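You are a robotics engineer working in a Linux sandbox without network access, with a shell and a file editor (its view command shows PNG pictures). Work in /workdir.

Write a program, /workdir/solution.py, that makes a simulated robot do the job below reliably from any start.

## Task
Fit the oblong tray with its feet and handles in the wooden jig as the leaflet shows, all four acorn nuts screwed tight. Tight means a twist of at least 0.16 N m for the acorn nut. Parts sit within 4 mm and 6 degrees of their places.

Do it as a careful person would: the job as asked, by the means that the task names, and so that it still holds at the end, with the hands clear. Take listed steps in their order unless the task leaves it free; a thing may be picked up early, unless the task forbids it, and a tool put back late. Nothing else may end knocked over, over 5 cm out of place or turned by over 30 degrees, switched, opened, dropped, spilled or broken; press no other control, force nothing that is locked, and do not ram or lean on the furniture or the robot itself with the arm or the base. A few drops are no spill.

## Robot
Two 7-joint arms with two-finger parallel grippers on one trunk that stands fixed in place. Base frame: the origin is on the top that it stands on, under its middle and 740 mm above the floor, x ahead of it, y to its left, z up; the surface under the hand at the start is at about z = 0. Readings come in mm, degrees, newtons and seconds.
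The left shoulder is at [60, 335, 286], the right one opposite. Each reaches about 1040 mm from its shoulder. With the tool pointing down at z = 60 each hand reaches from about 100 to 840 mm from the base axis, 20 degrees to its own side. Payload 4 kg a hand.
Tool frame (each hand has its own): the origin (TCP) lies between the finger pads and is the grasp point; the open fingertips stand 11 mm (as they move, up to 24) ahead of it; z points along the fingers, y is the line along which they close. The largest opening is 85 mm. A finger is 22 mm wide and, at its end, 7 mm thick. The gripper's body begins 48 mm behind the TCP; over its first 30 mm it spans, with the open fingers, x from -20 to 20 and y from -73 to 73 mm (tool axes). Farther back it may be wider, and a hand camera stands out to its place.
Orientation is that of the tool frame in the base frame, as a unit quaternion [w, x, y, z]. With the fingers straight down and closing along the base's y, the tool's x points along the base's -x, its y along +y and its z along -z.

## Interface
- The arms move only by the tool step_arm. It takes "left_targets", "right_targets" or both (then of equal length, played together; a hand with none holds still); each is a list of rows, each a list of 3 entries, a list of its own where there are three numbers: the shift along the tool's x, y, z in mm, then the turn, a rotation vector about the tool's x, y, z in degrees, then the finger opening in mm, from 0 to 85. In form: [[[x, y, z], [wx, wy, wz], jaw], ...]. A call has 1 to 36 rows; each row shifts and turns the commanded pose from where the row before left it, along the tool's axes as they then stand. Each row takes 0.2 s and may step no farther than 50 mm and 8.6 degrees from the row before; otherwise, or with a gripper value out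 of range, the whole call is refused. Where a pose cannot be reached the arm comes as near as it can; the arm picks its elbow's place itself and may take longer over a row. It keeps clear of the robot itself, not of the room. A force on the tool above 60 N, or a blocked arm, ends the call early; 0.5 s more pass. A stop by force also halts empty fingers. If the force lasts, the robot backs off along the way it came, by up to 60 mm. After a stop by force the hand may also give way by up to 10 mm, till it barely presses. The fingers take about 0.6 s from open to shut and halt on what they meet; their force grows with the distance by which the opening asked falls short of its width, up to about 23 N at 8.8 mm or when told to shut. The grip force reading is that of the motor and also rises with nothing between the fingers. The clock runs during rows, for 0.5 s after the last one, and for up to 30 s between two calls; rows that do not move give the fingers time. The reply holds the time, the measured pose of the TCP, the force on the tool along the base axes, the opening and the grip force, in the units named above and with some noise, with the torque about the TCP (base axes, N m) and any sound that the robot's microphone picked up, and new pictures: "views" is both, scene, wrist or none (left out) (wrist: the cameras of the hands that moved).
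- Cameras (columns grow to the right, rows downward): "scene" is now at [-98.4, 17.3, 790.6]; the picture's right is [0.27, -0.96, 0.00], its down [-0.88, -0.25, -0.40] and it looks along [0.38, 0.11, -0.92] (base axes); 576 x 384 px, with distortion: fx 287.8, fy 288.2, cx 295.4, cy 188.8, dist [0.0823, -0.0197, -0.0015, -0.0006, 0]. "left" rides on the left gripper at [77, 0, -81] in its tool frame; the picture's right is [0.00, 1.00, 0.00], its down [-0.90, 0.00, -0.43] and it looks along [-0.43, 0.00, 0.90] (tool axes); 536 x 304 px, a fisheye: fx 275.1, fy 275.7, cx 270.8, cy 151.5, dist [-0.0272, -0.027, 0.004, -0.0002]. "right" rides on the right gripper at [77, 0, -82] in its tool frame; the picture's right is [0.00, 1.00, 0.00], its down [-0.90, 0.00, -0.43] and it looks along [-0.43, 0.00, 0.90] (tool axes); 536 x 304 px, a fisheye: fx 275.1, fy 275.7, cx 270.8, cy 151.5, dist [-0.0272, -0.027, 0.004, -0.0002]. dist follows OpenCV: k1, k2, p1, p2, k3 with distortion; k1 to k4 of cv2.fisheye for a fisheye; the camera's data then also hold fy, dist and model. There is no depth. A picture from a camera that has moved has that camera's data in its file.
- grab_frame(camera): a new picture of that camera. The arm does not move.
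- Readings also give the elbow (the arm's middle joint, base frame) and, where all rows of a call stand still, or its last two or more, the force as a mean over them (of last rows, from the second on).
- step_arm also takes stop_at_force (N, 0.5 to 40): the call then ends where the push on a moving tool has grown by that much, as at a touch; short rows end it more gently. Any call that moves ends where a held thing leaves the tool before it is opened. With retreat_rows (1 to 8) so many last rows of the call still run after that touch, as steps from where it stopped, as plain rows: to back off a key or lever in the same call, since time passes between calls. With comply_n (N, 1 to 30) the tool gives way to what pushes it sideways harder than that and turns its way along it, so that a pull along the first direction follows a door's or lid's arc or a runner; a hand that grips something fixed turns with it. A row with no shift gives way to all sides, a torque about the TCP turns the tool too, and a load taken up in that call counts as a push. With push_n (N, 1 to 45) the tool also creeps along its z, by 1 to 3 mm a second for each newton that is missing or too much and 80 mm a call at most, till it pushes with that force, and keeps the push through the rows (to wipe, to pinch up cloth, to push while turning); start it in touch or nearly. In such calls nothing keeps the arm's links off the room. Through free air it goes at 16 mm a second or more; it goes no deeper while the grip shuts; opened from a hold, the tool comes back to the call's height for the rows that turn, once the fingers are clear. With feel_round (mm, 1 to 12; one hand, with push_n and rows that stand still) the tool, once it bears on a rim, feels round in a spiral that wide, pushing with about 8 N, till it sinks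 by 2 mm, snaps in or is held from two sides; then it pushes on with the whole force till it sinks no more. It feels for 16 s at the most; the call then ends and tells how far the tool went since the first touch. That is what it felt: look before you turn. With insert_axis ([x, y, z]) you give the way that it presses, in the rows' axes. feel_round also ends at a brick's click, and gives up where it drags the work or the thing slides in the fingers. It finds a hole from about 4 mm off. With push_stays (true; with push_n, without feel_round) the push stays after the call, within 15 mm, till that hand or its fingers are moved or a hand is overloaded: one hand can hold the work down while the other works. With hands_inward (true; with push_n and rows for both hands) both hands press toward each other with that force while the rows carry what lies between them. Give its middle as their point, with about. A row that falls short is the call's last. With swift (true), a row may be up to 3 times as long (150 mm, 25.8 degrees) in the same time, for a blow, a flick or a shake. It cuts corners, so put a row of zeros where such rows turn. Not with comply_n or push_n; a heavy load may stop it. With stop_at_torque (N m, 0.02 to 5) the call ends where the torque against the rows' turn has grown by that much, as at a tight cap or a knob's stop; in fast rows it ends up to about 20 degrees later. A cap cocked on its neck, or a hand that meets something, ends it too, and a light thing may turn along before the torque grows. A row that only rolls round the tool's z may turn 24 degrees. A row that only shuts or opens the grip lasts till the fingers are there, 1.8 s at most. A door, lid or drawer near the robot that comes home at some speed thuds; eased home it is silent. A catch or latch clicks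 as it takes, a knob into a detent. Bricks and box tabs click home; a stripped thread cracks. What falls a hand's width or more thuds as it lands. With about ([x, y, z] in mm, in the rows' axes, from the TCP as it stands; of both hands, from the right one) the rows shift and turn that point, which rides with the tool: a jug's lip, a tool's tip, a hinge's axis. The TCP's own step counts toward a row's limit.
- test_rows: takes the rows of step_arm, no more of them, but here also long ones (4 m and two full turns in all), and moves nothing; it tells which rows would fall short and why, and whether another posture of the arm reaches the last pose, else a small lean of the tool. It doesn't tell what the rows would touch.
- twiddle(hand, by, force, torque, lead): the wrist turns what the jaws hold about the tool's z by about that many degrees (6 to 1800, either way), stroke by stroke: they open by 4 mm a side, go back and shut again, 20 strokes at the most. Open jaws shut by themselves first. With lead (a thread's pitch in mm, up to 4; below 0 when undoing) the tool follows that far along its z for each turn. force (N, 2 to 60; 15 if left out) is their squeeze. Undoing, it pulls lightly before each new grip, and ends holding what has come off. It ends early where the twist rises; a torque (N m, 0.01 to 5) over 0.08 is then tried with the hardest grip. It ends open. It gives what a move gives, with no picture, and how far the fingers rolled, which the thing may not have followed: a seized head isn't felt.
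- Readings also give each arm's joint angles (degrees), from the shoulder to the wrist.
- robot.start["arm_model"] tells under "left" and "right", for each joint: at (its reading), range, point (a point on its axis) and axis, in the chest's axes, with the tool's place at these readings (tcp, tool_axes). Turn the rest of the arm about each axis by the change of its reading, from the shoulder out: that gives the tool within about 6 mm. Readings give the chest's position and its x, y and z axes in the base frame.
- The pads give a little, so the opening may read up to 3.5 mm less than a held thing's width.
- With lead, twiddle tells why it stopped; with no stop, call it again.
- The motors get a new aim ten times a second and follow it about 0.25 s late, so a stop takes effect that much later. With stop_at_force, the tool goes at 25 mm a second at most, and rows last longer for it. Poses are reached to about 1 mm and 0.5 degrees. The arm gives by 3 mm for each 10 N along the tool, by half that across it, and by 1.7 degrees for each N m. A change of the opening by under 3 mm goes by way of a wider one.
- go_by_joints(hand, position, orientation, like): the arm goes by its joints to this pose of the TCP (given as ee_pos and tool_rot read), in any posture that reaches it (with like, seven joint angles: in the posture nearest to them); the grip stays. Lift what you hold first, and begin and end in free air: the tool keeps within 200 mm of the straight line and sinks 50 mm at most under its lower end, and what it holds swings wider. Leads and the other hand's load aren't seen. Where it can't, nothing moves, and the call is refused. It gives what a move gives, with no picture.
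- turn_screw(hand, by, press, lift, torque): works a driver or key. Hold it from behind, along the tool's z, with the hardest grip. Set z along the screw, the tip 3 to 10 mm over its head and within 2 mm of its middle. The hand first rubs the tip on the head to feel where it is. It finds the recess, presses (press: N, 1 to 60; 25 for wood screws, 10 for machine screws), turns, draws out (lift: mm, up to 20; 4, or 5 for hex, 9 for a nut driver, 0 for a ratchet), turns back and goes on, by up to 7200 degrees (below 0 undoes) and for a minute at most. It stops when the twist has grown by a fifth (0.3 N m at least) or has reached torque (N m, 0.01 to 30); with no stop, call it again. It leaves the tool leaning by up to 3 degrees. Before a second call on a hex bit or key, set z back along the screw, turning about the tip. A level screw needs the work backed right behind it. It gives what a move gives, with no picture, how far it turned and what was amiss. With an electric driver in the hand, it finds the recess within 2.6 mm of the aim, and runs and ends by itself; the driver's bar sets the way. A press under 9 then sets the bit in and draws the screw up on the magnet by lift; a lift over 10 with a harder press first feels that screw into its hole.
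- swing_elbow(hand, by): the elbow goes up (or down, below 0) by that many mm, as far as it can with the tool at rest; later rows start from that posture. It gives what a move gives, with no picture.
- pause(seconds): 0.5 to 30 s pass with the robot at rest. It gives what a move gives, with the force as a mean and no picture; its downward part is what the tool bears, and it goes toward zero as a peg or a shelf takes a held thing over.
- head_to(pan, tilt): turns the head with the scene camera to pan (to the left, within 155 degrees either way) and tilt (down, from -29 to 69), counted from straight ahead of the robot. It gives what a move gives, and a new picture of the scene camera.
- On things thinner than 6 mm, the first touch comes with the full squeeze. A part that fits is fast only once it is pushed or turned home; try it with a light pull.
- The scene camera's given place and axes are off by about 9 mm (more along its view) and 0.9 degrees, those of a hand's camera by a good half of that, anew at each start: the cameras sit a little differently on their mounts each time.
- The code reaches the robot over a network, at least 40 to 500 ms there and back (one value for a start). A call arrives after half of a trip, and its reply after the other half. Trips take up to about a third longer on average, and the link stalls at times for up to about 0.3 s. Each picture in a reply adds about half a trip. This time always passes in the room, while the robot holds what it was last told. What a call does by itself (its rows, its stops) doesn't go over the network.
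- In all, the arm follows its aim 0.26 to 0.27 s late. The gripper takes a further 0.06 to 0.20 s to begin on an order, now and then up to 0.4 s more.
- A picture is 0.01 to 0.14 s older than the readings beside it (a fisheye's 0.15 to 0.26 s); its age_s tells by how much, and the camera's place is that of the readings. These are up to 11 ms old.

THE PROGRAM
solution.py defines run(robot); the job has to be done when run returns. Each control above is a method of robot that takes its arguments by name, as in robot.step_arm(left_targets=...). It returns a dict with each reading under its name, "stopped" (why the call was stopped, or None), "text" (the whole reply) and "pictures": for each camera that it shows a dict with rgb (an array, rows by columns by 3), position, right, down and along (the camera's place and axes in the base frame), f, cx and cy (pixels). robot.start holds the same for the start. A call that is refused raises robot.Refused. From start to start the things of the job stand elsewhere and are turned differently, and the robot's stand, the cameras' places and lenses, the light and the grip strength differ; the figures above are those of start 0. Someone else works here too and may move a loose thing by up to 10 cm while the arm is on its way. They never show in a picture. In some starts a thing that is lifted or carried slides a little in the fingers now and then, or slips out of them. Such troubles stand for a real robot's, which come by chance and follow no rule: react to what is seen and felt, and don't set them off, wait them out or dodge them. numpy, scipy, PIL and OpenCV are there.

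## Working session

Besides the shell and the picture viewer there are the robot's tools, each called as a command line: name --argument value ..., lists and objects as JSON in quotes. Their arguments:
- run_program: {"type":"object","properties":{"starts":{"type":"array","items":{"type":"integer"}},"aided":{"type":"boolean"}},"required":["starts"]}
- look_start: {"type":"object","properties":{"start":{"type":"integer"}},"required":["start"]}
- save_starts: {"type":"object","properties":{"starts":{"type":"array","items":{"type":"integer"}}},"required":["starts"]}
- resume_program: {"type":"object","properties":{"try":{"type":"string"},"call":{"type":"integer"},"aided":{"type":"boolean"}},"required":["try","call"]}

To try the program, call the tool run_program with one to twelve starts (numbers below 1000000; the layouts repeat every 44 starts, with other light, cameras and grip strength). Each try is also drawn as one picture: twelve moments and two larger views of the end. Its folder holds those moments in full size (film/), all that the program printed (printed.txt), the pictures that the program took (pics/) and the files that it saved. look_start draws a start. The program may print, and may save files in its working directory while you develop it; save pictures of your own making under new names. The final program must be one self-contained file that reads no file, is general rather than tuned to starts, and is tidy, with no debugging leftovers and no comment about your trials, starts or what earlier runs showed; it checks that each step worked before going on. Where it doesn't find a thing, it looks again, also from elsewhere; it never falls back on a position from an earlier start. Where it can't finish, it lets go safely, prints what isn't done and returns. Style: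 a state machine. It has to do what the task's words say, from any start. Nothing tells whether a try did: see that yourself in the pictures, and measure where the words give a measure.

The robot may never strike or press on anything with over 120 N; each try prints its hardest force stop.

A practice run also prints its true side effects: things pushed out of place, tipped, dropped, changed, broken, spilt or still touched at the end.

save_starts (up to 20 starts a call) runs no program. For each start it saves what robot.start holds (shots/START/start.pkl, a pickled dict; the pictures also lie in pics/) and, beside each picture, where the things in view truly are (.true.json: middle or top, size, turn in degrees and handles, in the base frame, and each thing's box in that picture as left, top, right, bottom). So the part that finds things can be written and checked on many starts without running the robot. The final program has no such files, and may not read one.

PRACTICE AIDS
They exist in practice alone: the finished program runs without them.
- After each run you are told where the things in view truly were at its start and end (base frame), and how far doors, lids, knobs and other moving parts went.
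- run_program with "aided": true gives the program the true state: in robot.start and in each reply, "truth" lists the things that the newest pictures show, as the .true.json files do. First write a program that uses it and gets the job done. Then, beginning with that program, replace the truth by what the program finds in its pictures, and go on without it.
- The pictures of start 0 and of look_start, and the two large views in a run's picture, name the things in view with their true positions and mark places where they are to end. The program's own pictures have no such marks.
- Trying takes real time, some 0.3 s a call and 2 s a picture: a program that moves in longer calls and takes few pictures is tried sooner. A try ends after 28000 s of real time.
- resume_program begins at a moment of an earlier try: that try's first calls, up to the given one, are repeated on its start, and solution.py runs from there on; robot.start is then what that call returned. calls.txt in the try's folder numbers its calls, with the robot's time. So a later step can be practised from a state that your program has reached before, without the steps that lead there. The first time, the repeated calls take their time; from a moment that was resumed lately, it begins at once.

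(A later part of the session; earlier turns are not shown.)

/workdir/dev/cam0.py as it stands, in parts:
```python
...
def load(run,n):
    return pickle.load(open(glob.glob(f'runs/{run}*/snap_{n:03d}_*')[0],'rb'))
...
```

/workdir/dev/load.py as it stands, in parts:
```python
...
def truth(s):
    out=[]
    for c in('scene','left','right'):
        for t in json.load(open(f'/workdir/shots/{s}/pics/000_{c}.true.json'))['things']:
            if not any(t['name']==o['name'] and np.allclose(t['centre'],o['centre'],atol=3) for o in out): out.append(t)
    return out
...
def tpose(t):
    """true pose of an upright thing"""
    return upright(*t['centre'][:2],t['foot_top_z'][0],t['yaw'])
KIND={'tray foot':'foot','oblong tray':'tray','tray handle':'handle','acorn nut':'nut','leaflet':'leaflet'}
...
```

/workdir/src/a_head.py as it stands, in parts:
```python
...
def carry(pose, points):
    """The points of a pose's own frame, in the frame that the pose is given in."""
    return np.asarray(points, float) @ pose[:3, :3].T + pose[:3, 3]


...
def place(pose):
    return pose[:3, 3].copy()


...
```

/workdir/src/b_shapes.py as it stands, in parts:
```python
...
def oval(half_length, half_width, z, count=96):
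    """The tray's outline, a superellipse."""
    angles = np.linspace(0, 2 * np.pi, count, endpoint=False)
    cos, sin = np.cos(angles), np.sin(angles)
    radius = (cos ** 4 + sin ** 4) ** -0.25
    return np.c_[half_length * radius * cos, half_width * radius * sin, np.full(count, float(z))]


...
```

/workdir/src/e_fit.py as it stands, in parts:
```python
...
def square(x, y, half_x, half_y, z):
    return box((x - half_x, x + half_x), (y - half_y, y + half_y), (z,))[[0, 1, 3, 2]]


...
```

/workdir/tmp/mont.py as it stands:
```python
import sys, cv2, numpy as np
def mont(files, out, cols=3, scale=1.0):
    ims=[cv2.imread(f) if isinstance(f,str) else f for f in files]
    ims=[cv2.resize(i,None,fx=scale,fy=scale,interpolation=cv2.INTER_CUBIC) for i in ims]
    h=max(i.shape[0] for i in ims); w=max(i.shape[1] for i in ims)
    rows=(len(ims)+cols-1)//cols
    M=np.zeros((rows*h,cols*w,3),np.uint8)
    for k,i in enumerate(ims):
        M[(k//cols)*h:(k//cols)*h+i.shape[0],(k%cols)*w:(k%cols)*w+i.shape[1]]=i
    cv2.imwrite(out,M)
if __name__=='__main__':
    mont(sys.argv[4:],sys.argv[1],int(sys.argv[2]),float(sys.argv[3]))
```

```bash
cd /workdir; cat src/d_view.py src/e_fit.py
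```

```text
# ---------------------------------------------------------------- pictures

TABLE_WOOD = vec(120, 91, 71)


class Lens:
    """A camera at the moment of a picture; `mount` is the twist that corrects its given place."""

    def __init__(self, picture, mount=np.zeros(6)):
        left, _, right = np.linalg.svd(np.array([picture[k] for k in ('right', 'down', 'along')], float).T)
        given = shift(*picture['position'])
        given[:3, :3] = left @ right
        self.pose = given @ shift(*mount[:3]) @ turn(*mount[3:])
        self.focal = vec(picture['f'], picture.get('fy', picture['f']))
        self.centre = vec(picture['cx'], picture['cy'])
        self.dist = np.r_[picture.get('dist', []), np.zeros(5)]
        self.fisheye = picture.get('model') == 'fisheye'
        self.height, self.width = picture['rgb'].shape[:2]

    def project(self, points):
        local = (np.asarray(points, float) - self.pose[:3, 3]) @ self.pose[:3, :3]
        k = self.dist
        if self.fisheye:
            radius = np.hypot(local[..., 0], local[..., 1]) + 1e-9
            angle = np.minimum(np.arctan2(radius, local[..., 2]), 1.4)
            square = angle ** 2
            bent = angle * (1 + square * (k[0] + square * (k[1] + square * (k[2] + square * k[3]))))
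            return local[..., :2] * (bent / radius)[..., None] * self.focal + self.centre
        depth = np.maximum(local[..., 2], np.hypot(local[..., 0], local[..., 1]) / 2 + 1e-9)
        x, y = local[..., 0] / depth, local[..., 1] / depth
        square = x * x + y * y
        gain = 1 + square * (k[0] + square * (k[1] + square * k[4]))
        bent = np.stack([x * gain + 2 * k[2] * x * y + k[3] * (square + 2 * x * x),
                         y * gain + 2 * k[3] * x * y + k[2] * (square + 2 * y * y)], -1)
        return bent * self.focal + self.centre

    def rays(self, pixels):
        flat = (np.asarray(pixels, float) - self.centre) / self.focal
        bent = np.linalg.norm(flat, axis=-1) + 1e-12
        k = self.dist
        terms = k[:4] if self.fisheye else k[[0, 1, 4]]
        plain = bent
        for _ in range(12):
            plain = bent / (1 + sum(term * plain ** (2 * n + 2) for n, term in enumerate(terms)))
        angle = plain if self.fisheye else np.arctan(plain)
        local = np.concatenate([flat * (np.sin(angle) / bent)[..., None], np.cos(angle)[..., None]], -1)
        return local @ self.pose[:3, :3].T

    def on_level(self, pixels, z):
        """Where the pixels' rays meet the level plane at height z."""
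        rays = self.rays(pixels)
        return self.pose[:3, 3] + rays * ((z - self.pose[2, 3]) / np.minimum(rays[..., 2], -1e-3))[..., None]


def ramp(values, start, end):
    return np.clip((values - start) / (end - start), 0, 1)


def table_colour(picture):
    """The colour of the table's wood: the reddest of the common colours in front of the robot."""
    colours = cv2.blur(picture['rgb'].astype(np.float32), (3, 3))[::3, ::3] + 1
    rows, columns = np.indices(colours.shape[:2]) * 3
    ground = Lens(picture).on_level(np.stack([columns, rows], -1), 0)
    hues = colours[..., 1:] / colours[..., :2]
    brown = (np.all((hues > 0.6) & (hues < 0.92), -1) & (colours[..., 0] > 45)
             & np.all(np.abs(ground[..., :2] - (350, 0)) < 480, -1))
    colours, hues = colours[brown], hues[brown]
    near = hues[:, 0] < np.percentile(hues[:, 0], 15) + 0.05
    for _ in range(6):
        near = np.all(np.abs(hues - np.median(hues[near], 0)) < 0.05, 1)
    return colours[near].mean(0)


class View:
    """A picture, with its colours judged against the table's and with the robot masked out."""

    def __init__(self, picture, camera, balls, blocks):
        self.picture, self.camera = picture, camera
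        self.smooth = cv2.GaussianBlur((picture['rgb'] * (TABLE_WOOD / camera.wood)).astype(np.float32), (0, 0), 0.6)
        self.contrasts = {}
        self.refocus()
        lens = self.lens
        hidden = np.zeros(self.smooth.shape[:2], np.uint8)
        if lens.fisheye:
            hidden[:] = 1
            cv2.circle(hidden, tuple(int(c) for c in lens.centre), int(0.97 * lens.focal[0]), 0, -1)
        sight = unit(balls[:, :3] - place(lens.pose))
        across = unit(np.cross(sight, (0.1, 0.2, 1.0)))
        angles = np.linspace(0, 2 * np.pi, 12, endpoint=False)[:, None]
        rims = balls[:, None, :3] + balls[:, None, 3:] * (across[:, None] * np.cos(angles)
                                                          + np.cross(sight, across)[:, None] * np.sin(angles))
        for points in list(rims[sight @ lens.pose[:3, 2] > 0.35]) + blocks:
            cv2.fillConvexPoly(hidden, cv2.convexHull(np.round(lens.project(points)).astype(np.int32)), 1)
        self.clear = cv2.dilate(hidden, np.ones((3, 3), np.uint8)) == 0
        self.clear[[0, 1, -2, -1]] = self.clear[:, [0, 1, -2, -1]] = False

    def refocus(self):
        self.lens = Lens(self.picture, self.camera.mount)

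    @cached_property
    def tones(self):
        """How much greener, bluer and lighter than the table each pixel is, as logarithms."""
        logs = np.log((self.smooth + 4) / (TABLE_WOOD + 4).astype(np.float32))
        return logs[..., 1] - logs[..., 0], logs[..., 2] - logs[..., 1], logs[..., 1]

    def likeness(self, stuff):
        """From 0 to 1 for each pixel: how much it looks like that stuff."""
        green, blue, light = self.tones
        if stuff == 'wood':
            return ramp(np.abs(green), 0.12, 0.07) * ramp(np.abs(blue), 0.16, 0.09)
        if stuff == 'pine':
            return ramp(green, 0.14, 0.09) * ramp(blue, -0.05, -0.11) * ramp(blue, -0.4, -0.3) * ramp(light, -0.1, 0.15)
        if stuff == 'steel':
            return ramp(green, 0.07, 0.13)
        if stuff == 'paper':
            return ramp(green, 0.08, 0.15) * ramp(light, 0.1, 0.45)
        if stuff == 'glare':
            return ramp(green, 0.06, 0.14) * ramp(light, 0.3, 0.5)
        return ramp(blue, -0.22, -0.46)     # brass

    def contrast(self, kind):
        """An image that is higher on that kind of thing than around it."""
        group = kind if kind in ('jig', 'tray', 'holes', 'leaflet') else 'part'
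        if group not in self.contrasts:
            green, blue, light = self.tones
            if group == 'jig':
                image = self.smooth.mean(-1) / 80 * (1 - self.likeness('steel'))
            elif group == 'tray':
                image = np.maximum(ramp(green - blue, 0.08, 0.25), self.likeness('steel'))
            elif group == 'holes':
                image = ramp(green, 0.03, 0.2) + 0.6 * light
            elif group == 'leaflet':
                image = self.likeness('paper')
            else:
                image = np.maximum(self.likeness('brass'), self.likeness('glare'))
            self.contrasts[group] = image
        return self.contrasts[group]

    def sample(self, image, points):
        """The image at the points' pixels; 0 where they aren't to be seen."""
        pixels = self.lens.project(points).astype(np.float32)
        return cv2.remap((image * self.clear).astype(np.float32), pixels[..., 0], pixels[..., 1], cv2.INTER_LINEAR)


@dataclass
class Camera:
    wood: np.ndarray
    mount: np.ndarray = field(default_factory=lambda: np.zeros(6))


# ---------------------------------------------------------------- fitting a thing's edges to pictures

def ring(points):
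    """The segments of a closed line."""
    return np.stack([points, np.roll(points, -1, 0)], 1)


def square(x, y, half_x, half_y, z):
    return box((x - half_x, x + half_x), (y - half_y, y + half_y), (z,))[[0, 1, 3, 2]]


# Edges other than the silhouette; seen from above, the thing lies to their right.
CREASES = {
    'jig': np.vstack([ring(square(0, 0, *JIG_HALF, JIG_EDGE))]
                     + [ring(square(x, y, POCKET_HALF, POCKET_HALF, JIG_EDGE - 0.5)[::-1]) for x, y in STUDS]),
    'holes': np.vstack([ring(lathe([(3.7, 1.5)], 16) + (x, y, 0)) for x, y in STUDS]),
    'leaflet': ring(sheet_points((-210, 210), (0, 265))[[0, 1, 3, 2]]),
}


def silhouette(kind, pose, eye):
    """The outline of each convex piece as seen from the eye: its corners, and its walls of sight."""
    eye = carry(inverse(pose), eye)
    ahead = unit(middle(kind) - eye)
    across = unit(np.cross(ahead, (0.3, 0.4, 0.1)))
    axes = np.stack([across, np.cross(ahead, across)], 1)
    outlines = []
    for piece in SHAPES[kind]:
        flat = (piece - eye) @ axes / np.maximum((piece - eye) @ ahead, 1.0)[:, None]
        corners = piece[cv2.convexHull(flat.astype(np.float32), returnPoints=False)[:, 0]]
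        outlines.append((corners, unit(np.cross(corners - eye, np.roll(corners, -1, 0) - eye))))
    return eye, outlines


def edge_points(kind, pose, lens):
    """Points along the edges that the lens sees, in the thing's frame, and the edges' directions."""
    if kind in CREASES:
        segments, outlines = CREASES[kind], []
    else:
        eye, outlines = silhouette(kind, pose, place(lens.pose))
        segments = np.vstack([ring(corners) for corners, _ in outlines])
    ends = lens.project(carry(pose, segments))
    run = np.r_[0, np.cumsum(np.linalg.norm(ends[:, 1] - ends[:, 0], axis=1))]
    spots = np.interp(np.linspace(0, run[-1], int(np.clip(run[-1] / 2, 30, 260)) + 2)[1:-1], run, np.arange(len(run)))
    first, last = np.swapaxes(segments[spots.astype(int)], 0, 1)
    points, directions = first + (last - first) * (spots % 1)[:, None], unit(last - first)
    shown = np.ones(len(points), bool)
    for _, walls in outlines:
        shown &= np.min((points - eye) @ walls.T, 1) < 0.05
    return points[shown], directions[shown]


class Edges:
    """Where a view shows the edges of a thing that is about at the given pose, looked for within `reach` pixels."""

    def __init__(self, view, kind, pose, reach):
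        self.view = view
        points, directions = edge_points(kind, pose, view.lens)
        pixels = view.lens.project(carry(pose, points))
        along = unit(view.lens.project(carry(pose, points + 0.1 * directions)) - pixels)
        outward = np.c_[along[:, 1], -along[:, 0]]
        offsets = np.arange(-reach - 2, reach + 2.1, 0.5)
        lines = (pixels[:, None] + outward[:, None] * offsets[:, None]).astype(np.float32)

        def across(image):
            return cv2.remap(image, lines[..., 0], lines[..., 1], cv2.INTER_CUBIC)

        inside = across(view.contrast(kind))
        clear = across(view.clear.astype(np.float32)) > 0.9
        fall = (inside[:, :-8] + inside[:, 2:-6] - inside[:, 6:-2] - inside[:, 8:]) / 2 * (clear[:, 1:-7] & clear[:, 7:-1])
        colours = across(view.smooth)
        slope = np.linalg.norm(colours[:, 3:-5] - colours[:, 5:-3], axis=-1)
        offsets = offsets[4:-4]
        rough = np.argmax(fall * (1 - 0.3 * np.abs(offsets) / reach), 1)
        near = np.abs(offsets - offsets[rough, None]) < 1.1
        rows, best = np.arange(len(points)), np.clip(np.argmax(slope * near, 1), 1, len(offsets) - 2)
        before, peak, after = (slope[rows, best + k] for k in (-1, 0, 1))
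        found = offsets[best] + np.clip(0.25 * (before - after) / np.minimum(before - 2 * peak + after, -1e-6), -0.5, 0.5)
        in_view = clear[:, len(offsets) // 2 + 1] & clear[:, len(offsets) // 2 + 7]
        good = in_view & (fall[rows, rough] > 0.15)
        self.points, self.outward = points[good], outward[good]
        self.pixels = (pixels + outward * found[:, None])[good]
        self.expected, self.total = np.count_nonzero(in_view), len(points)

    def misfit(self, pose):
        return np.sum((self.view.lens.project(carry(pose, self.points)) - self.pixels) * self.outward, 1)


def settle(measure, slack, reaches):
    """The numbers that bring a model's edges onto those seen; `slack` is how far each may be from zero.

    measure(numbers, reach) looks for the edges and returns their misfit as a function of the numbers.
    """
    numbers, free = np.zeros(len(slack)), np.flatnonzero(slack)
    stiffness = np.diag(1 / np.asarray(slack, float)[free] ** 2)
    for reach in reaches:
        misfit = measure(numbers, reach)
        errors = misfit(numbers)
        slopes = np.stack([(misfit(numbers + 0.05 * np.eye(len(slack))[k]) - errors) / 0.05 for k in free], 1)
        step = np.zeros(len(free))
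        for scale in reach * vec(1, 0.6, 0.4, 0.25, 0.25):
            weighted = slopes.T / (1 + ((errors + slopes @ step) / scale) ** 2)
            step = -np.linalg.solve(weighted @ slopes + stiffness, weighted @ errors + stiffness @ numbers[free])
        numbers[free] += step
    return numbers


@dataclass
class Fit:
    pose: np.ndarray
    match: float    # the share of the edges in view that the pictures bear out
    seen: float     # the share of all edges that are in view


def fit(kind, pose, views, slack, reaches=(5, 3, 2, 1.5), axes=np.eye(4), frames=None):
    """Refines a pose by a twist about the thing's middle, on the given axes.

    With `frames`, the pose is one in a moving frame, which stood at frames[k] for views[k].
    """
    pivot = shift(*carry(pose, middle(kind)))
    pivot[:3, :3] = axes[:3, :3]
    frames = frames or [np.eye(4)] * len(views)

    def moved(twist):
        return pivot @ shift(*twist[:3]) @ turn(*twist[3:]) @ inverse(pivot) @ pose

    def measure(twist, reach):
        edges[:] = [Edges(view, kind, frame @ moved(twist), reach) for view, frame in zip(views, frames)]
        return misfit

    def misfit(twist):
        return np.concatenate([seen.misfit(frame @ moved(twist)) for seen, frame in zip(edges, frames)])

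    edges = []
    twist = settle(measure, slack, reaches)
    expected = sum(seen.expected for seen in edges)
    return Fit(moved(twist), np.count_nonzero(np.abs(misfit(twist)) < 1) / max(expected, 1),
               expected / sum(seen.total for seen in edges))


def calibrate(jig, views):
    """Refines the jig's pose and the mounts of the views' cameras together; returns the pose and each view's match."""
    cameras = list({id(view.camera): view.camera for view in views}.values())
    mounts = np.array([camera.mount for camera in cameras])

    def apply(numbers):
        for camera, mount in zip(cameras, mounts + numbers[3:].reshape(-1, 6)):
            camera.mount = mount
        for view in views:
            view.refocus()
        return nudged(jig, vec(*numbers[:2], 0, 0, 0, numbers[2]))

    def measure(numbers, reach):
        pose = apply(numbers)
        edges[:] = [Edges(view, 'jig', pose, reach) for view in views]
        return misfit

    def misfit(numbers):
        pose = apply(numbers)
        return np.concatenate([seen.misfit(pose) for seen in edges])

    edges = []
    pose = apply(settle(measure, np.r_[30, 30, 5, [4, 4, 4, 0.4, 0.4, 0.4] * len(cameras)], (22, 16, 10, 6, 3, 2, 1.5, 1.5)))
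    return pose, [np.count_nonzero(np.abs(seen.misfit(pose)) < 1) / max(seen.expected, 1) for seen in edges]
```

```bash
cd /workdir; cat src/f_find.py; cat dev/load.py; cat tmp/t5.py
```

```text
# ---------------------------------------------------------------- finding the large things

CELL = 8.0
FLOOR_PLAN = np.stack(np.meshgrid(np.arange(-400, 1400, CELL), np.arange(-1000, 1000, CELL), indexing='ij'), -1)
BORDER = 36     # cells
FLAT = vec(20, 20, 0, 0, 0, 6)      # the slack of a thing that rests on a level surface


def frame_points(half_x, half_y, z, count=9):
    steps = np.linspace(-1, 1, count)
    return np.vstack([box(half_x * steps, (-half_y, half_y), (z,)), box((-half_x, half_x), half_y * steps[1:-1], (z,))])


# What each thing looks like: kinds of stuff, and the points where each shows.
LOOKS = {
    'jig': [('pine', frame_points(125, 70, JIG_TOP)), ('pine', frame_points(70, 35, JIG_TOP, 5)),
            ('wood', frame_points(152, 97, JIG_TOP))],
    'tray': [('steel', oval(136, 86, 20, 32)), ('steel', oval(90, 50, 20, 16)), ('wood', oval(168, 118, 20, 32))],
    'leaflet': [('paper', sheet_points(np.linspace(-170, 170, 7), (70, 130, 190, 250))),
                ('paper', np.vstack([sheet_points(np.linspace(-196, 196, 9), (12,)), sheet_points((-196, 196), (70, 130))])),
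                ('wood', box(np.linspace(-196, 196, 9), (-112,), (0,))),
                ('wood', np.vstack([sheet_points((-228, 228), (12, 70)), box((-240, 240), (-90, -50), (0,))]))],
}


def floor_plan(view, image, z):
    return view.sample(image, np.dstack([FLOOR_PLAN, np.full(FLOOR_PLAN.shape[:2], z)]))


def cells_near(centre, radius):
    return np.linalg.norm(FLOOR_PLAN - centre[:2], axis=-1) < radius


def plan_value(plan, points):
    cells = np.round((np.asarray(points)[..., :2] - FLOOR_PLAN[0, 0]) / CELL)
    cells = np.clip(cells, 0, vec(*plan.shape) - 1).astype(int)
    return plan[cells[..., 0], cells[..., 1]]


def find_table(view):
    """For each cell of the floor plan, how far it lies inside the edge of the table that the robot stands on."""
    wood = (floor_plan(view, view.likeness('wood'), 0) > 0.5).astype(np.uint8)
    _, patches = cv2.connectedComponents(cv2.morphologyEx(wood, cv2.MORPH_OPEN, np.ones((4, 4), np.uint8)))
    ours = np.isin(patches, patches[cells_near(vec(300, 0), 560)]) & (patches > 0)
    top = np.zeros_like(wood)
    cv2.fillConvexPoly(top, cv2.convexHull(np.argwhere(ours)[:, ::-1].astype(np.int32)), 1)
    top[[0, -1]] = top[:, [0, -1]] = 0
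    return cv2.distanceTransform(top, cv2.DIST_L2, 5) * CELL


def search(view, kind, allowed):
    """Where, among the allowed cells, the view looks most like that thing standing on the table; None if nowhere."""
    plans = {(stuff, z): np.pad(floor_plan(view, view.likeness(stuff) - 0.4, z), BORDER) + 0.4
             for stuff, z in {(stuff, z) for stuff, points in LOOKS[kind] for z in points[:, 2]}}
    (top, left), (bottom, right) = np.argwhere(allowed).min(0), np.argwhere(allowed).max(0) + 1
    best, pose = 0.15, None
    for yaw in range(0, 360 if kind == 'leaflet' else 180, 5):
        scores = allowed[top:bottom, left:right].astype(np.float32)
        for stuff, points in LOOKS[kind]:
            cells = np.round(carry(turn(z=yaw), points)[:, :2] / CELL).astype(int) + BORDER
            scores *= sum(plans[stuff, z][top + i:bottom + i, left + j:right + j]
                          for (i, j), z in zip(cells, points[:, 2])) / len(points)
        scores = cv2.blur(scores, (3, 3))
        row, column = np.unravel_index(np.argmax(scores), scores.shape)
        if scores[row, column] > best:
            best, pose = scores[row, column], upright(*FLOOR_PLAN[top + row, left + column], 0, yaw)
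    if pose is None:
        return None
    return fit(kind, pose, [view], FLAT, (14, 8, 5, 3, 2, 1.5) if view.lens.fisheye else (6, 4, 3, 2, 1.5))


def find_wall(view, jig, leaflet):
    """The table's edge behind the leaflet, where the wall stands: a pose whose y points into the wall."""
    yaw = yaw_of(jig) + 90 * round(wrapped(yaw_of(leaflet) - yaw_of(jig)) / 90)
    along = upright(*place(leaflet), yaw)
    depths = np.arange(40, 400, 4.0)
    points = carry(along, np.stack(np.meshgrid(np.arange(-800, 800, 8.0), depths, [0.0]), -1)[:, :, 0])
    wood = view.sample(view.likeness('wood'), points)
    other = view.sample(1 - view.likeness('wood'), points)
    return along @ shift(y=depths[2:-2][np.argmax(np.sum(wood[:-4] * other[4:], 1))])


def behind_leaflet(leaflet, eye, points):
    """Whether the leaflet hides the points from the eye."""
    sheet = inverse(leaflet @ SHEET)
    eye, points = carry(sheet, eye), carry(sheet, points)
    share = eye[1] / (eye[1] - points[..., 1] + 1e-9)
    crossing = eye + (points - eye) * share[..., None]
    return ((share > 0) & (share < 1.02) & np.all(np.abs(crossing[..., [0, 2]]) < SHEET_HALF + 12, -1)
            | (np.abs(points[..., 0]) < SHEET_HALF[0] + 12) & (points[..., 1] > 0) & (points[..., 2] > -SHEET_HALF[1]))
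import glob as _g, sys as _s, pickle, json, time
_s.path.insert(0,'/workdir/tmp')
from mont import mont
for _f in sorted(_g.glob('/workdir/src/[a-z]_*.py')): exec(compile(open(_f).read(),_f,'exec'))
np.set_printoptions(precision=2,suppress=True,linewidth=200)
def start(s): return pickle.load(open(f'/workdir/shots/{s}/start.pkl','rb'))
def snap(r,n):
    d=pickle.load(open(_g.glob(f'/workdir/runs/{r:03d}*/snap_{n:03d}_*')[0],'rb')); return d
def truth(s):
    out=[]
    for c in('scene','left','right'):
        for t in json.load(open(f'/workdir/shots/{s}/pics/000_{c}.true.json'))['things']:
            if not any(t['name']==o['name'] and np.allclose(t['centre'],o['centre'],atol=3) for o in out): out.append(t)
    return out
def tool_of(r,side):
    q=r[side+'_tool_rot']; T=shift(*r[side+'_ee_pos']); T[:3,:3]=Rotation.from_quat([*q[1:],q[0]]).as_matrix(); return T
MOUNT0={'left':vec(3.54,-12.16,-10.15,-0.49,-0.5,0.04),'right':vec(-0.75,-0.72,0.02,-0.27,0,-0.26),'scene':vec(1.96,-0.7,8,-0.26,0.17,0.1)}
_cams={}
def cams(s):
    if s not in _cams:
        st=start(s); _cams[s]={c:Camera(table_colour(st['pictures'][c]),MOUNT0[c].copy() if s==0 else np.zeros(6)) for c in('scene','left','right')}
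    return _cams[s]
def mkview(pic,r,name,cam):
    B=[TRUNK]; blocks=[]
    for side in SIDES:
        T=tool_of(r,side); w=min(85,max(0,r[side+'_gripper_width']))
        if side==name: blocks=[carry(T,b) for b in finger_blocks(w)]
        else: B.append(carry_balls(T,hand_balls(round(w))))
        B.append(link_balls(side,vec(*r[side+'_elbow']),wrist_of(T)))
    return View(pic,cam,np.vstack(B),blocks)
def startview(s,name):
    st=start(s); return mkview(st['pictures'][name],st,name,cams(s)[name])
def snapview(r,n):
    d=snap(r,n); p=d['pic']
    name='scene' if p['model']!='fisheye' else min(SIDES,key=lambda s:np.linalg.norm(vec(*d['last'][s+'_ee_pos'])-p['position']))
    v=mkview(p,d['last'],name,cams(0)[name]); v.tool=tool_of(d['last'],name) if name!='scene' else None; v.truth=d.get('truth'); v.last=d['last']
    return v
def draw(view,items,k=2,crop=None,reach=1.5):
    im=cv2.resize((255*np.clip(view.picture['rgb']/255.,0,1)**0.75).astype(np.uint8)[...,::-1],None,fx=k,fy=k,interpolation=cv2.INTER_CUBIC)
    for kind,pose in items:
        P,_=edge_points(kind,pose,view.lens)
        for u in view.lens.project(carry(pose,P)): cv2.circle(im,tuple(np.round((u+.5)*k-.5).astype(int)),1 if k>3 else 0,(255,0,0),-1)
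        if reach:
            for u in Edges(view,kind,pose,reach).pixels: cv2.circle(im,tuple(np.round((u+.5)*k-.5).astype(int)),1 if k>3 else 0,(0,255,0),-1)
    if crop:
        c=view.lens.project(carry(items[0][1],middle(items[0][0])))*k
        im=cv2.getRectSubPix(im,crop,(float(round(c[0])),float(round(c[1]))))
    return im
def tpose(t):
    """true pose of an upright thing"""
    return upright(*t['centre'][:2],t['foot_top_z'][0],t['yaw'])
KIND={'tray foot':'foot','oblong tray':'tray','tray handle':'handle','acorn nut':'nut','leaflet':'leaflet'}
def ps(P): return f"{place(P).round(2)} yaw {yaw_of(P):.2f} tilt {tilt_of(P):.2f}"
exec(open('dev/load.py').read())
ims=[]; out={}
for s in range(30):
    v=startview(s,'scene'); t0=time.time(); T=truth(s)
    top=find_table(v)
    J=search(v,'jig',(top>70)&cells_near(vec(450,0),550)); jig=J.pose
    Lf=search(v,'leaflet',(top>40)&cells_near(place(jig),600)&~cells_near(place(jig),170)); lf=Lf.pose
    hid=behind_leaflet(lf,place(v.lens.pose),np.dstack([FLOOR_PLAN,0*top]))
    Tr=search(v,'tray',(top>70)&cells_near(place(jig),700)&~hid); tray=Tr.pose
    wall=find_wall(v,jig,lf)
    def err(P,name,per):
        t=[t for t in T if name in t['name']]
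        return np.r_[place(P)[:2]-t[0]['centre'][:2],wrapped(yaw_of(P)-t[0]['yaw'],per)].round() if t else None
    print(s,'jig',place(jig)[:2].round(),round(yaw_of(jig),1),f'{J.match:.2f} {J.seen:.2f}','tray',err(tray,'oblong',180),f'{Tr.match:.2f} {Tr.seen:.2f}','leaf',err(lf,'leaflet',360),f'{Lf.match:.2f} {Lf.seen:.2f}','wall',place(wall)[:2].round(),round(yaw_of(wall)),round(apart(wall,lf)),round(carry(inverse(wall),place(jig))[1]),f'{time.time()-t0:.1f}s')
    out[s]=dict(jig=jig,wall=wall,top=top,leaflet=lf,tray=tray)
    im=cv2.remap(v.picture['rgb'][...,::-1],*np.moveaxis(v.lens.project(np.dstack([FLOOR_PLAN,0*top])).astype(np.float32),-1,0),cv2.INTER_LINEAR)
    im[(top>0)&(top<10)]=(0,255,0); im[np.abs(carry(inverse(wall),np.dstack([FLOOR_PLAN,0*top]))[...,1])<4]=(0,0,255); ims.append(im[::-1,::-1])
pickle.dump(out,open('dev/layouts.pkl','wb')); mont(ims,'tmp/m.png',6,1.25)
```

```bash
cd /workdir; git add -A src dev >/dev/null 2>&1; git -c user.email=a@b -c user.name=me commit -qm "perception half" ; ls runs; cat dev/lib1.py; cat shots/1/pics/000_scene.true.json | head -60; cat tmp/mont.py; cat tmp/show.py
```

```text
003_start0
004_start0
005_start0
006_start0
007_start0
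008_start0
009_start0
010_start0
011_start0
012_start0
013_start0
014_start0
015_start0
016_start0
017_start0
018_start0
019_start0
020_start0
021_start0
022_start0
023_start0
024_start0
024_start2
024_start3
import numpy as np, cv2, pickle
from scipy.spatial.transform import Rotation as Rot
np.set_printoptions(precision=2,suppress=True,linewidth=170)
def Rq(q): return Rot.from_quat([q[1],q[2],q[3],q[0]]).as_matrix()
def qR(R):
    q=Rot.from_matrix(R).as_quat(); return [float(q[3]),float(q[0]),float(q[1]),float(q[2])]
def Rz(d): return Rot.from_euler('z',d,degrees=True).as_matrix()
def Ry(d): return Rot.from_euler('y',d,degrees=True).as_matrix()
def Rx(d): return Rot.from_euler('x',d,degrees=True).as_matrix()
DOWN=np.diag([-1.,1,-1])
def down(yaw=0,pitch=0,roll=0): return Rz(yaw)@Ry(-pitch)@Rx(roll)@DOWN
def A(*a): return np.array(a,float)
class Bot:
    def __init__(s,robot):
        s.r=robot; s.last=robot.start; s.n=0; s.truth=robot.start.get('truth')
        s.jaw={h:min(85,robot.start[h+'_gripper_width']) for h in('left','right')}
        s.cmd={h:s.pose(h) for h in('left','right')}
    def up(s,o):
        if 'left_ee_pos' in o: s.last=o
        if o.get('truth'): s.truth=o['truth']
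        if o.get('stopped'): print('   STOP',o['stopped'][:130])
        extra={k:v for k,v in o.items() if not k.startswith('stopped') and k not in('taken','stopped','text','time','truth','pictures','head pan, tilt') and not k.startswith(('left_','right_','chest','left joints','right joints'))}
        if extra: print('   ',extra)
        return o
    def pose(s,h): return np.array(s.last[h+'_ee_pos']),Rq(s.last[h+'_tool_rot'])
    def sync(s,h): s.cmd[h]=s.pose(h)
    def rows(s,h,way,jaw=None,step=40,astep=8):
        p,R=s.cmd[h]; rows=[]
        if jaw is None: jaw=s.jaw[h]
        for p1,R1 in way:
            p1=np.array(p1,float); R1=R if R1 is None else R1
            rv=Rot.from_matrix(R.T@R1).as_rotvec()
            n=int(max(1,np.ceil(np.linalg.norm(p1-p)/step),np.ceil(np.degrees(np.linalg.norm(rv))/astep)))
            dR=Rot.from_rotvec(rv/n).as_matrix()
            for i in range(n):
                rows.append([(R.T@((p1-p)/n)).tolist(),np.degrees(rv/n).tolist(),float(jaw)]); R=R@dR
            p=p1
        return rows,(p,R)
    def move(s,h,way,jaw=None,step=40,astep=8,still=0,**kw):
        rows,end=s.rows(h,way,jaw,step,astep)
        if jaw is not None: s.jaw[h]=jaw
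        rows+=[[[0,0,0],[0,0,0],s.jaw[h]]]*still
        s.cmd[h]=end
        for i in range(0,len(rows),36):
            o=s.up(s.r.step_arm(**{h+'_targets':rows[i:i+36]},**kw))
            if o['stopped'] or 'push_n' in kw or 'comply_n' in kw or np.linalg.norm(s.pose(h)[0]-end[0])>5 and i+36>=len(rows): s.sync(h)
            if o['stopped']: break
        return o
    def to(s,h,p,R=None,**kw): return s.move(h,[(p,R)],**kw)
    def by(s,h,d,**kw): return s.to(h,s.cmd[h][0]+d,None,**kw)
    def fine(s,h,p,R,tol=0.4,n=6):
        p=np.array(p,float); s.to(h,p,R,still=2)
        for i in range(n):
            q,Q=s.pose(h); e=p-q; ea=Rot.from_matrix(R@Q.T).as_rotvec()
            if np.linalg.norm(e[:2])<tol and abs(e[2])<1 and np.degrees(np.linalg.norm(ea))<0.4: break
            s.to(h,s.cmd[h][0]+0.6*e,Rot.from_rotvec(0.6*ea).as_matrix()@s.cmd[h][1],still=2)
        print('   fine',i,p-s.pose(h)[0])
    def grip(s,h,jaw,n=1,**kw):
        s.jaw[h]=jaw
        o=s.up(s.r.step_arm(**{h+'_targets':[[[0,0,0],[0,0,0],jaw]]*n},**kw))
        if 'push_n' in kw or 'comply_n' in kw: s.sync(h)
        return o
    def snap(s,cam,tag=''):
        o=s.r.grab_frame(camera=cam); s.up(o)
        pic=o['pictures'][cam]
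        pickle.dump(dict(pic=pic,last={k:v for k,v in s.last.items() if k not in('pictures',)},truth=o.get('truth')),open(f'snap_{s.n:03d}_{tag}.pkl','wb')); s.n+=1
        return pic
    def tell(s,name):
        for t in s.truth:
            if name in t['name']: print('   ',t['name'],t['centre'],t['yaw'],t['tilt'],t['foot_top_z'])
    def show(s,h,tag=''):
        o=s.last
        print(tag,'t',o['time'],h[0],o[h+'_ee_pos'],np.round(Rot.from_matrix(Rq(o[h+'_tool_rot'])@DOWN.T).as_euler('xyz',degrees=True),1),'F',o[h+'_force'],'T',o[h+'_wrist_torque'],'w',o[h+'_gripper_width'],o[h+'_gripper_force'])
CAM=np.array([77,0,-81.5])
def campose(target,dist,yaw,elev):
    R=down(yaw,(90-elev)-25.5)
    along=R@np.array([-0.43,0,0.903])
    return np.array(target,float)-along*dist-R@CAM,R
def spiral(r,n,turns):
    t=np.linspace(0,1,n+1); a=t*turns*2*np.pi; rr=r*np.minimum(1,t*1.5)
    return np.stack([rr*np.cos(a),rr*np.sin(a),0*a],1)
def wiggle(b,h,xy,r=1.2,push=3,n=24,turns=3):
    c=A(xy[0],xy[1],b.cmd[h][0][2])
    return b.move(h,[(c+d,None) for d in spiral(r,n,turns)]+[(c,None)],push_n=push,still=2)
{"time_s": 0.0, "things": [{"name": "tray foot", "centre": [419.0, 70.0, 24.0], "size": [23.0, 23.0, 47.0], "yaw": 109.0, "tilt": 0, "foot_top_z": [0.0, 47.0], "box": [223, 163, 232, 173]}, {"name": "tray foot", "centre": [332.0, -9.0, 24.0], "size": [23.0, 23.0, 47.0], "yaw": 170.0, "tilt": 0, "foot_top_z": [0.0, 47.0], "box": [249, 176, 257, 186]}, {"name": "tray foot", "centre": [502.0, -76.0, 24.0], "size": [23.0, 23.0, 47.0], "yaw": 71.0, "tilt": 0, "foot_top_z": [0.0, 47.0], "box": [254, 136, 261, 146]}, {"name": "tray foot", "centre": [122.0, 41.0, 24.0], "size": [23.0, 23.0, 47.0], "yaw": -66.0, "tilt": 0, "foot_top_z": [0.0, 47.0], "box": [251, 232, 260, 242]}, {"name":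 "oblong tray", "centre": [896.0, 149.0, 12.0], "size": [300.0, 200.0, 24.0], "yaw": 19.0, "tilt": 0, "foot_top_z": [0.0, 24.0], "box": [153, 62, 216, 114]}, {"name": "tray handle", "centre": [679.0, -128.0, 25.0], "size": [20.0, 124.0, 50.0], "yaw": 80.0, "tilt": 0, "foot_top_z": [0.0, 51.0], "box": [255, 99, 261, 120]}, {"name": "tray handle", "centre": [322.0, -80.0, 25.0], "size": [20.0, 124.0, 50.0], "yaw": -91.0, "tilt": 0, "foot_top_z": [0.0, 51.0], "box": [265, 166, 278, 193]}, {"name": "acorn nut", "centre": [667.0, 218.0, 15.0], "size": [24.0, 24.0, 29.0], "yaw": 59.0, "tilt": 0, "foot_top_z": [0.0, 29.0], "box": [174, 126, 182, 134]}, {"name": "acorn nut", "centre": [334.0, -221.0, 15.0], "size": [24.0, 24.0, 29.0], "yaw": 162.0, "tilt": 0, "foot_top_z": [0.0, 29.0], "box": [302, 161, 307, 168]}, {"name": "acorn nut", "centre": [424.0, -11.0, 15.0], "size": [24.0, 24.0, 29.0], "yaw": -33.0, "tilt": 0, "foot_top_z": [0.0, 29.0], "box": [244, 158, 250, 165]}, {"name": "acorn nut", "centre": [548.0, 118.0, 15.0], "size": [24.0, 24.0, 29.0], "yaw": 137.0, "tilt": 0, "foot_top_z": [0.0, 29.0], "box": [204, 142, 212, 150]}, {"name": "leaflet", "centre": [628.0, -308.0, 133.0], "size": [420.0, 193.0, 265.0], "yaw": 178.0, "tilt": 0, "foot_top_z": [0.0, 265.0], "box": [267, 10, 339, 150]}]}import sys, cv2, numpy as np
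def mont(files, out, cols=3, scale=1.0):
    ims=[cv2.imread(f) if isinstance(f,str) else f for f in files]
    ims=[cv2.resize(i,None,fx=scale,fy=scale,interpolation=cv2.INTER_CUBIC) for i in ims]
    h=max(i.shape[0] for i in ims); w=max(i.shape[1] for i in ims)
    rows=(len(ims)+cols-1)//cols
    M=np.zeros((rows*h,cols*w,3),np.uint8)
    for k,i in enumerate(ims):
        M[(k//cols)*h:(k//cols)*h+i.shape[0],(k%cols)*w:(k%cols)*w+i.shape[1]]=i
    cv2.imwrite(out,M)
if __name__=='__main__':
    mont(sys.argv[4:],sys.argv[1],int(sys.argv[2]),float(sys.argv[3]))
import sys,pickle,glob,cv2
sys.path.insert(0,'tmp'); from mont import mont
cols=int(sys.argv[1]); sc=float(sys.argv[2]); ims=[]
for a in sys.argv[3:]:
    r,n=a.split(':')
    for k in n.split(','):
        f=glob.glob(f'runs/{r}*/snap_{int(k):03d}_*')[0]; d=pickle.load(open(f,'rb')); p=d['pic'] if 'pic' in d else d
        im=p['rgb'][...,::-1].copy(); cv2.putText(im,f.split('/')[1][:3]+' '+f.split('snap_')[1][:-4],(5,15),0,0.5,(0,255,0)); ims.append(im)
mont(ims,'tmp/m.png',cols,sc)bash: git: command not found
```

View /workdir/start0/pics/000_scene.png

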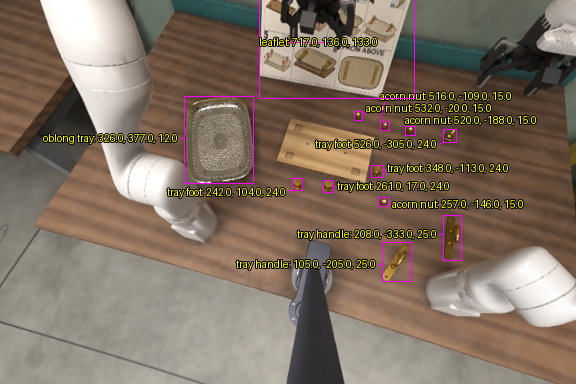

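```bash
cd /workdir; mkdir -p bak; cp -r src bak/src0; cat > tmp/lay2.py <<'E'
exec(open('dev/load.py').read())
L=pickle.load(open('dev/layouts.pkl','rb'))
ims=[]
def px(p): p=np.asarray(p); return np.round(np.c_[(750-p[...,1].ravel())/4.6,(1150-p[...,0].ravel())/4.6]).astype(np.int32)
for s in range(30):
    im=np.full((290,326,3),255,np.uint8); l=L[s]; T=truth(s)
    cv2.polylines(im,[px(carry(l['jig'],square(0,0,135,80,0)))],True,(0,120,200))
    cv2.polylines(im,[px(carry(l['wall'],[(-900,0,0),(900,0,0)]))],True,(0,0,255))
    for sd in SIDES: cv2.circle(im,tuple(px(SHOULDER[sd])[0]),12,(90,90,90),-1); cv2.circle(im,tuple(px(SHOULDER[sd])[0]),int(720/4.6),(200,200,200),1)
    cv2.circle(im,tuple(px(vec(0,0,0))[0]),12,(0,0,0),-1)
    n={}
    for t in T:
        k=KIND.get(t['name']); 
        if not k: cv2.circle(im,tuple(px(vec(*t['centre']))[0]),6,(200,0,200),1); continue
        P=tpose(t); n[k]=n.get(k,0)+1
        if k=='tray': cv2.polylines(im,[px(carry(P,oval(150,100,0)))],True,(80,80,80))
        elif k=='leaflet': cv2.polylines(im,[px(carry(P,square(0,0,210,96,0)))],True,(0,150,0))
        elif k=='handle': cv2.polylines(im,[px(carry(P,square(0,0,10,62,0)))],True,(255,0,0))
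        else: cv2.circle(im,tuple(px(place(P))[0]),3,(0,0,200) if k=='foot' else (0,160,160),-1)
        if t['tilt']>3: print(s,'tilted',t)
    cv2.putText(im,f"{s} f{n.get('foot',0)} n{n.get('nut',0)} h{n.get('handle',0)}",(3,14),0,0.5,(0,0,0)); im[-1]=0; im[:,-1]=0
    ims.append(im)
mont(ims,'tmp/m.png',6,1)
E
python3 tmp/lay2.py
```

```text
(no output)
```

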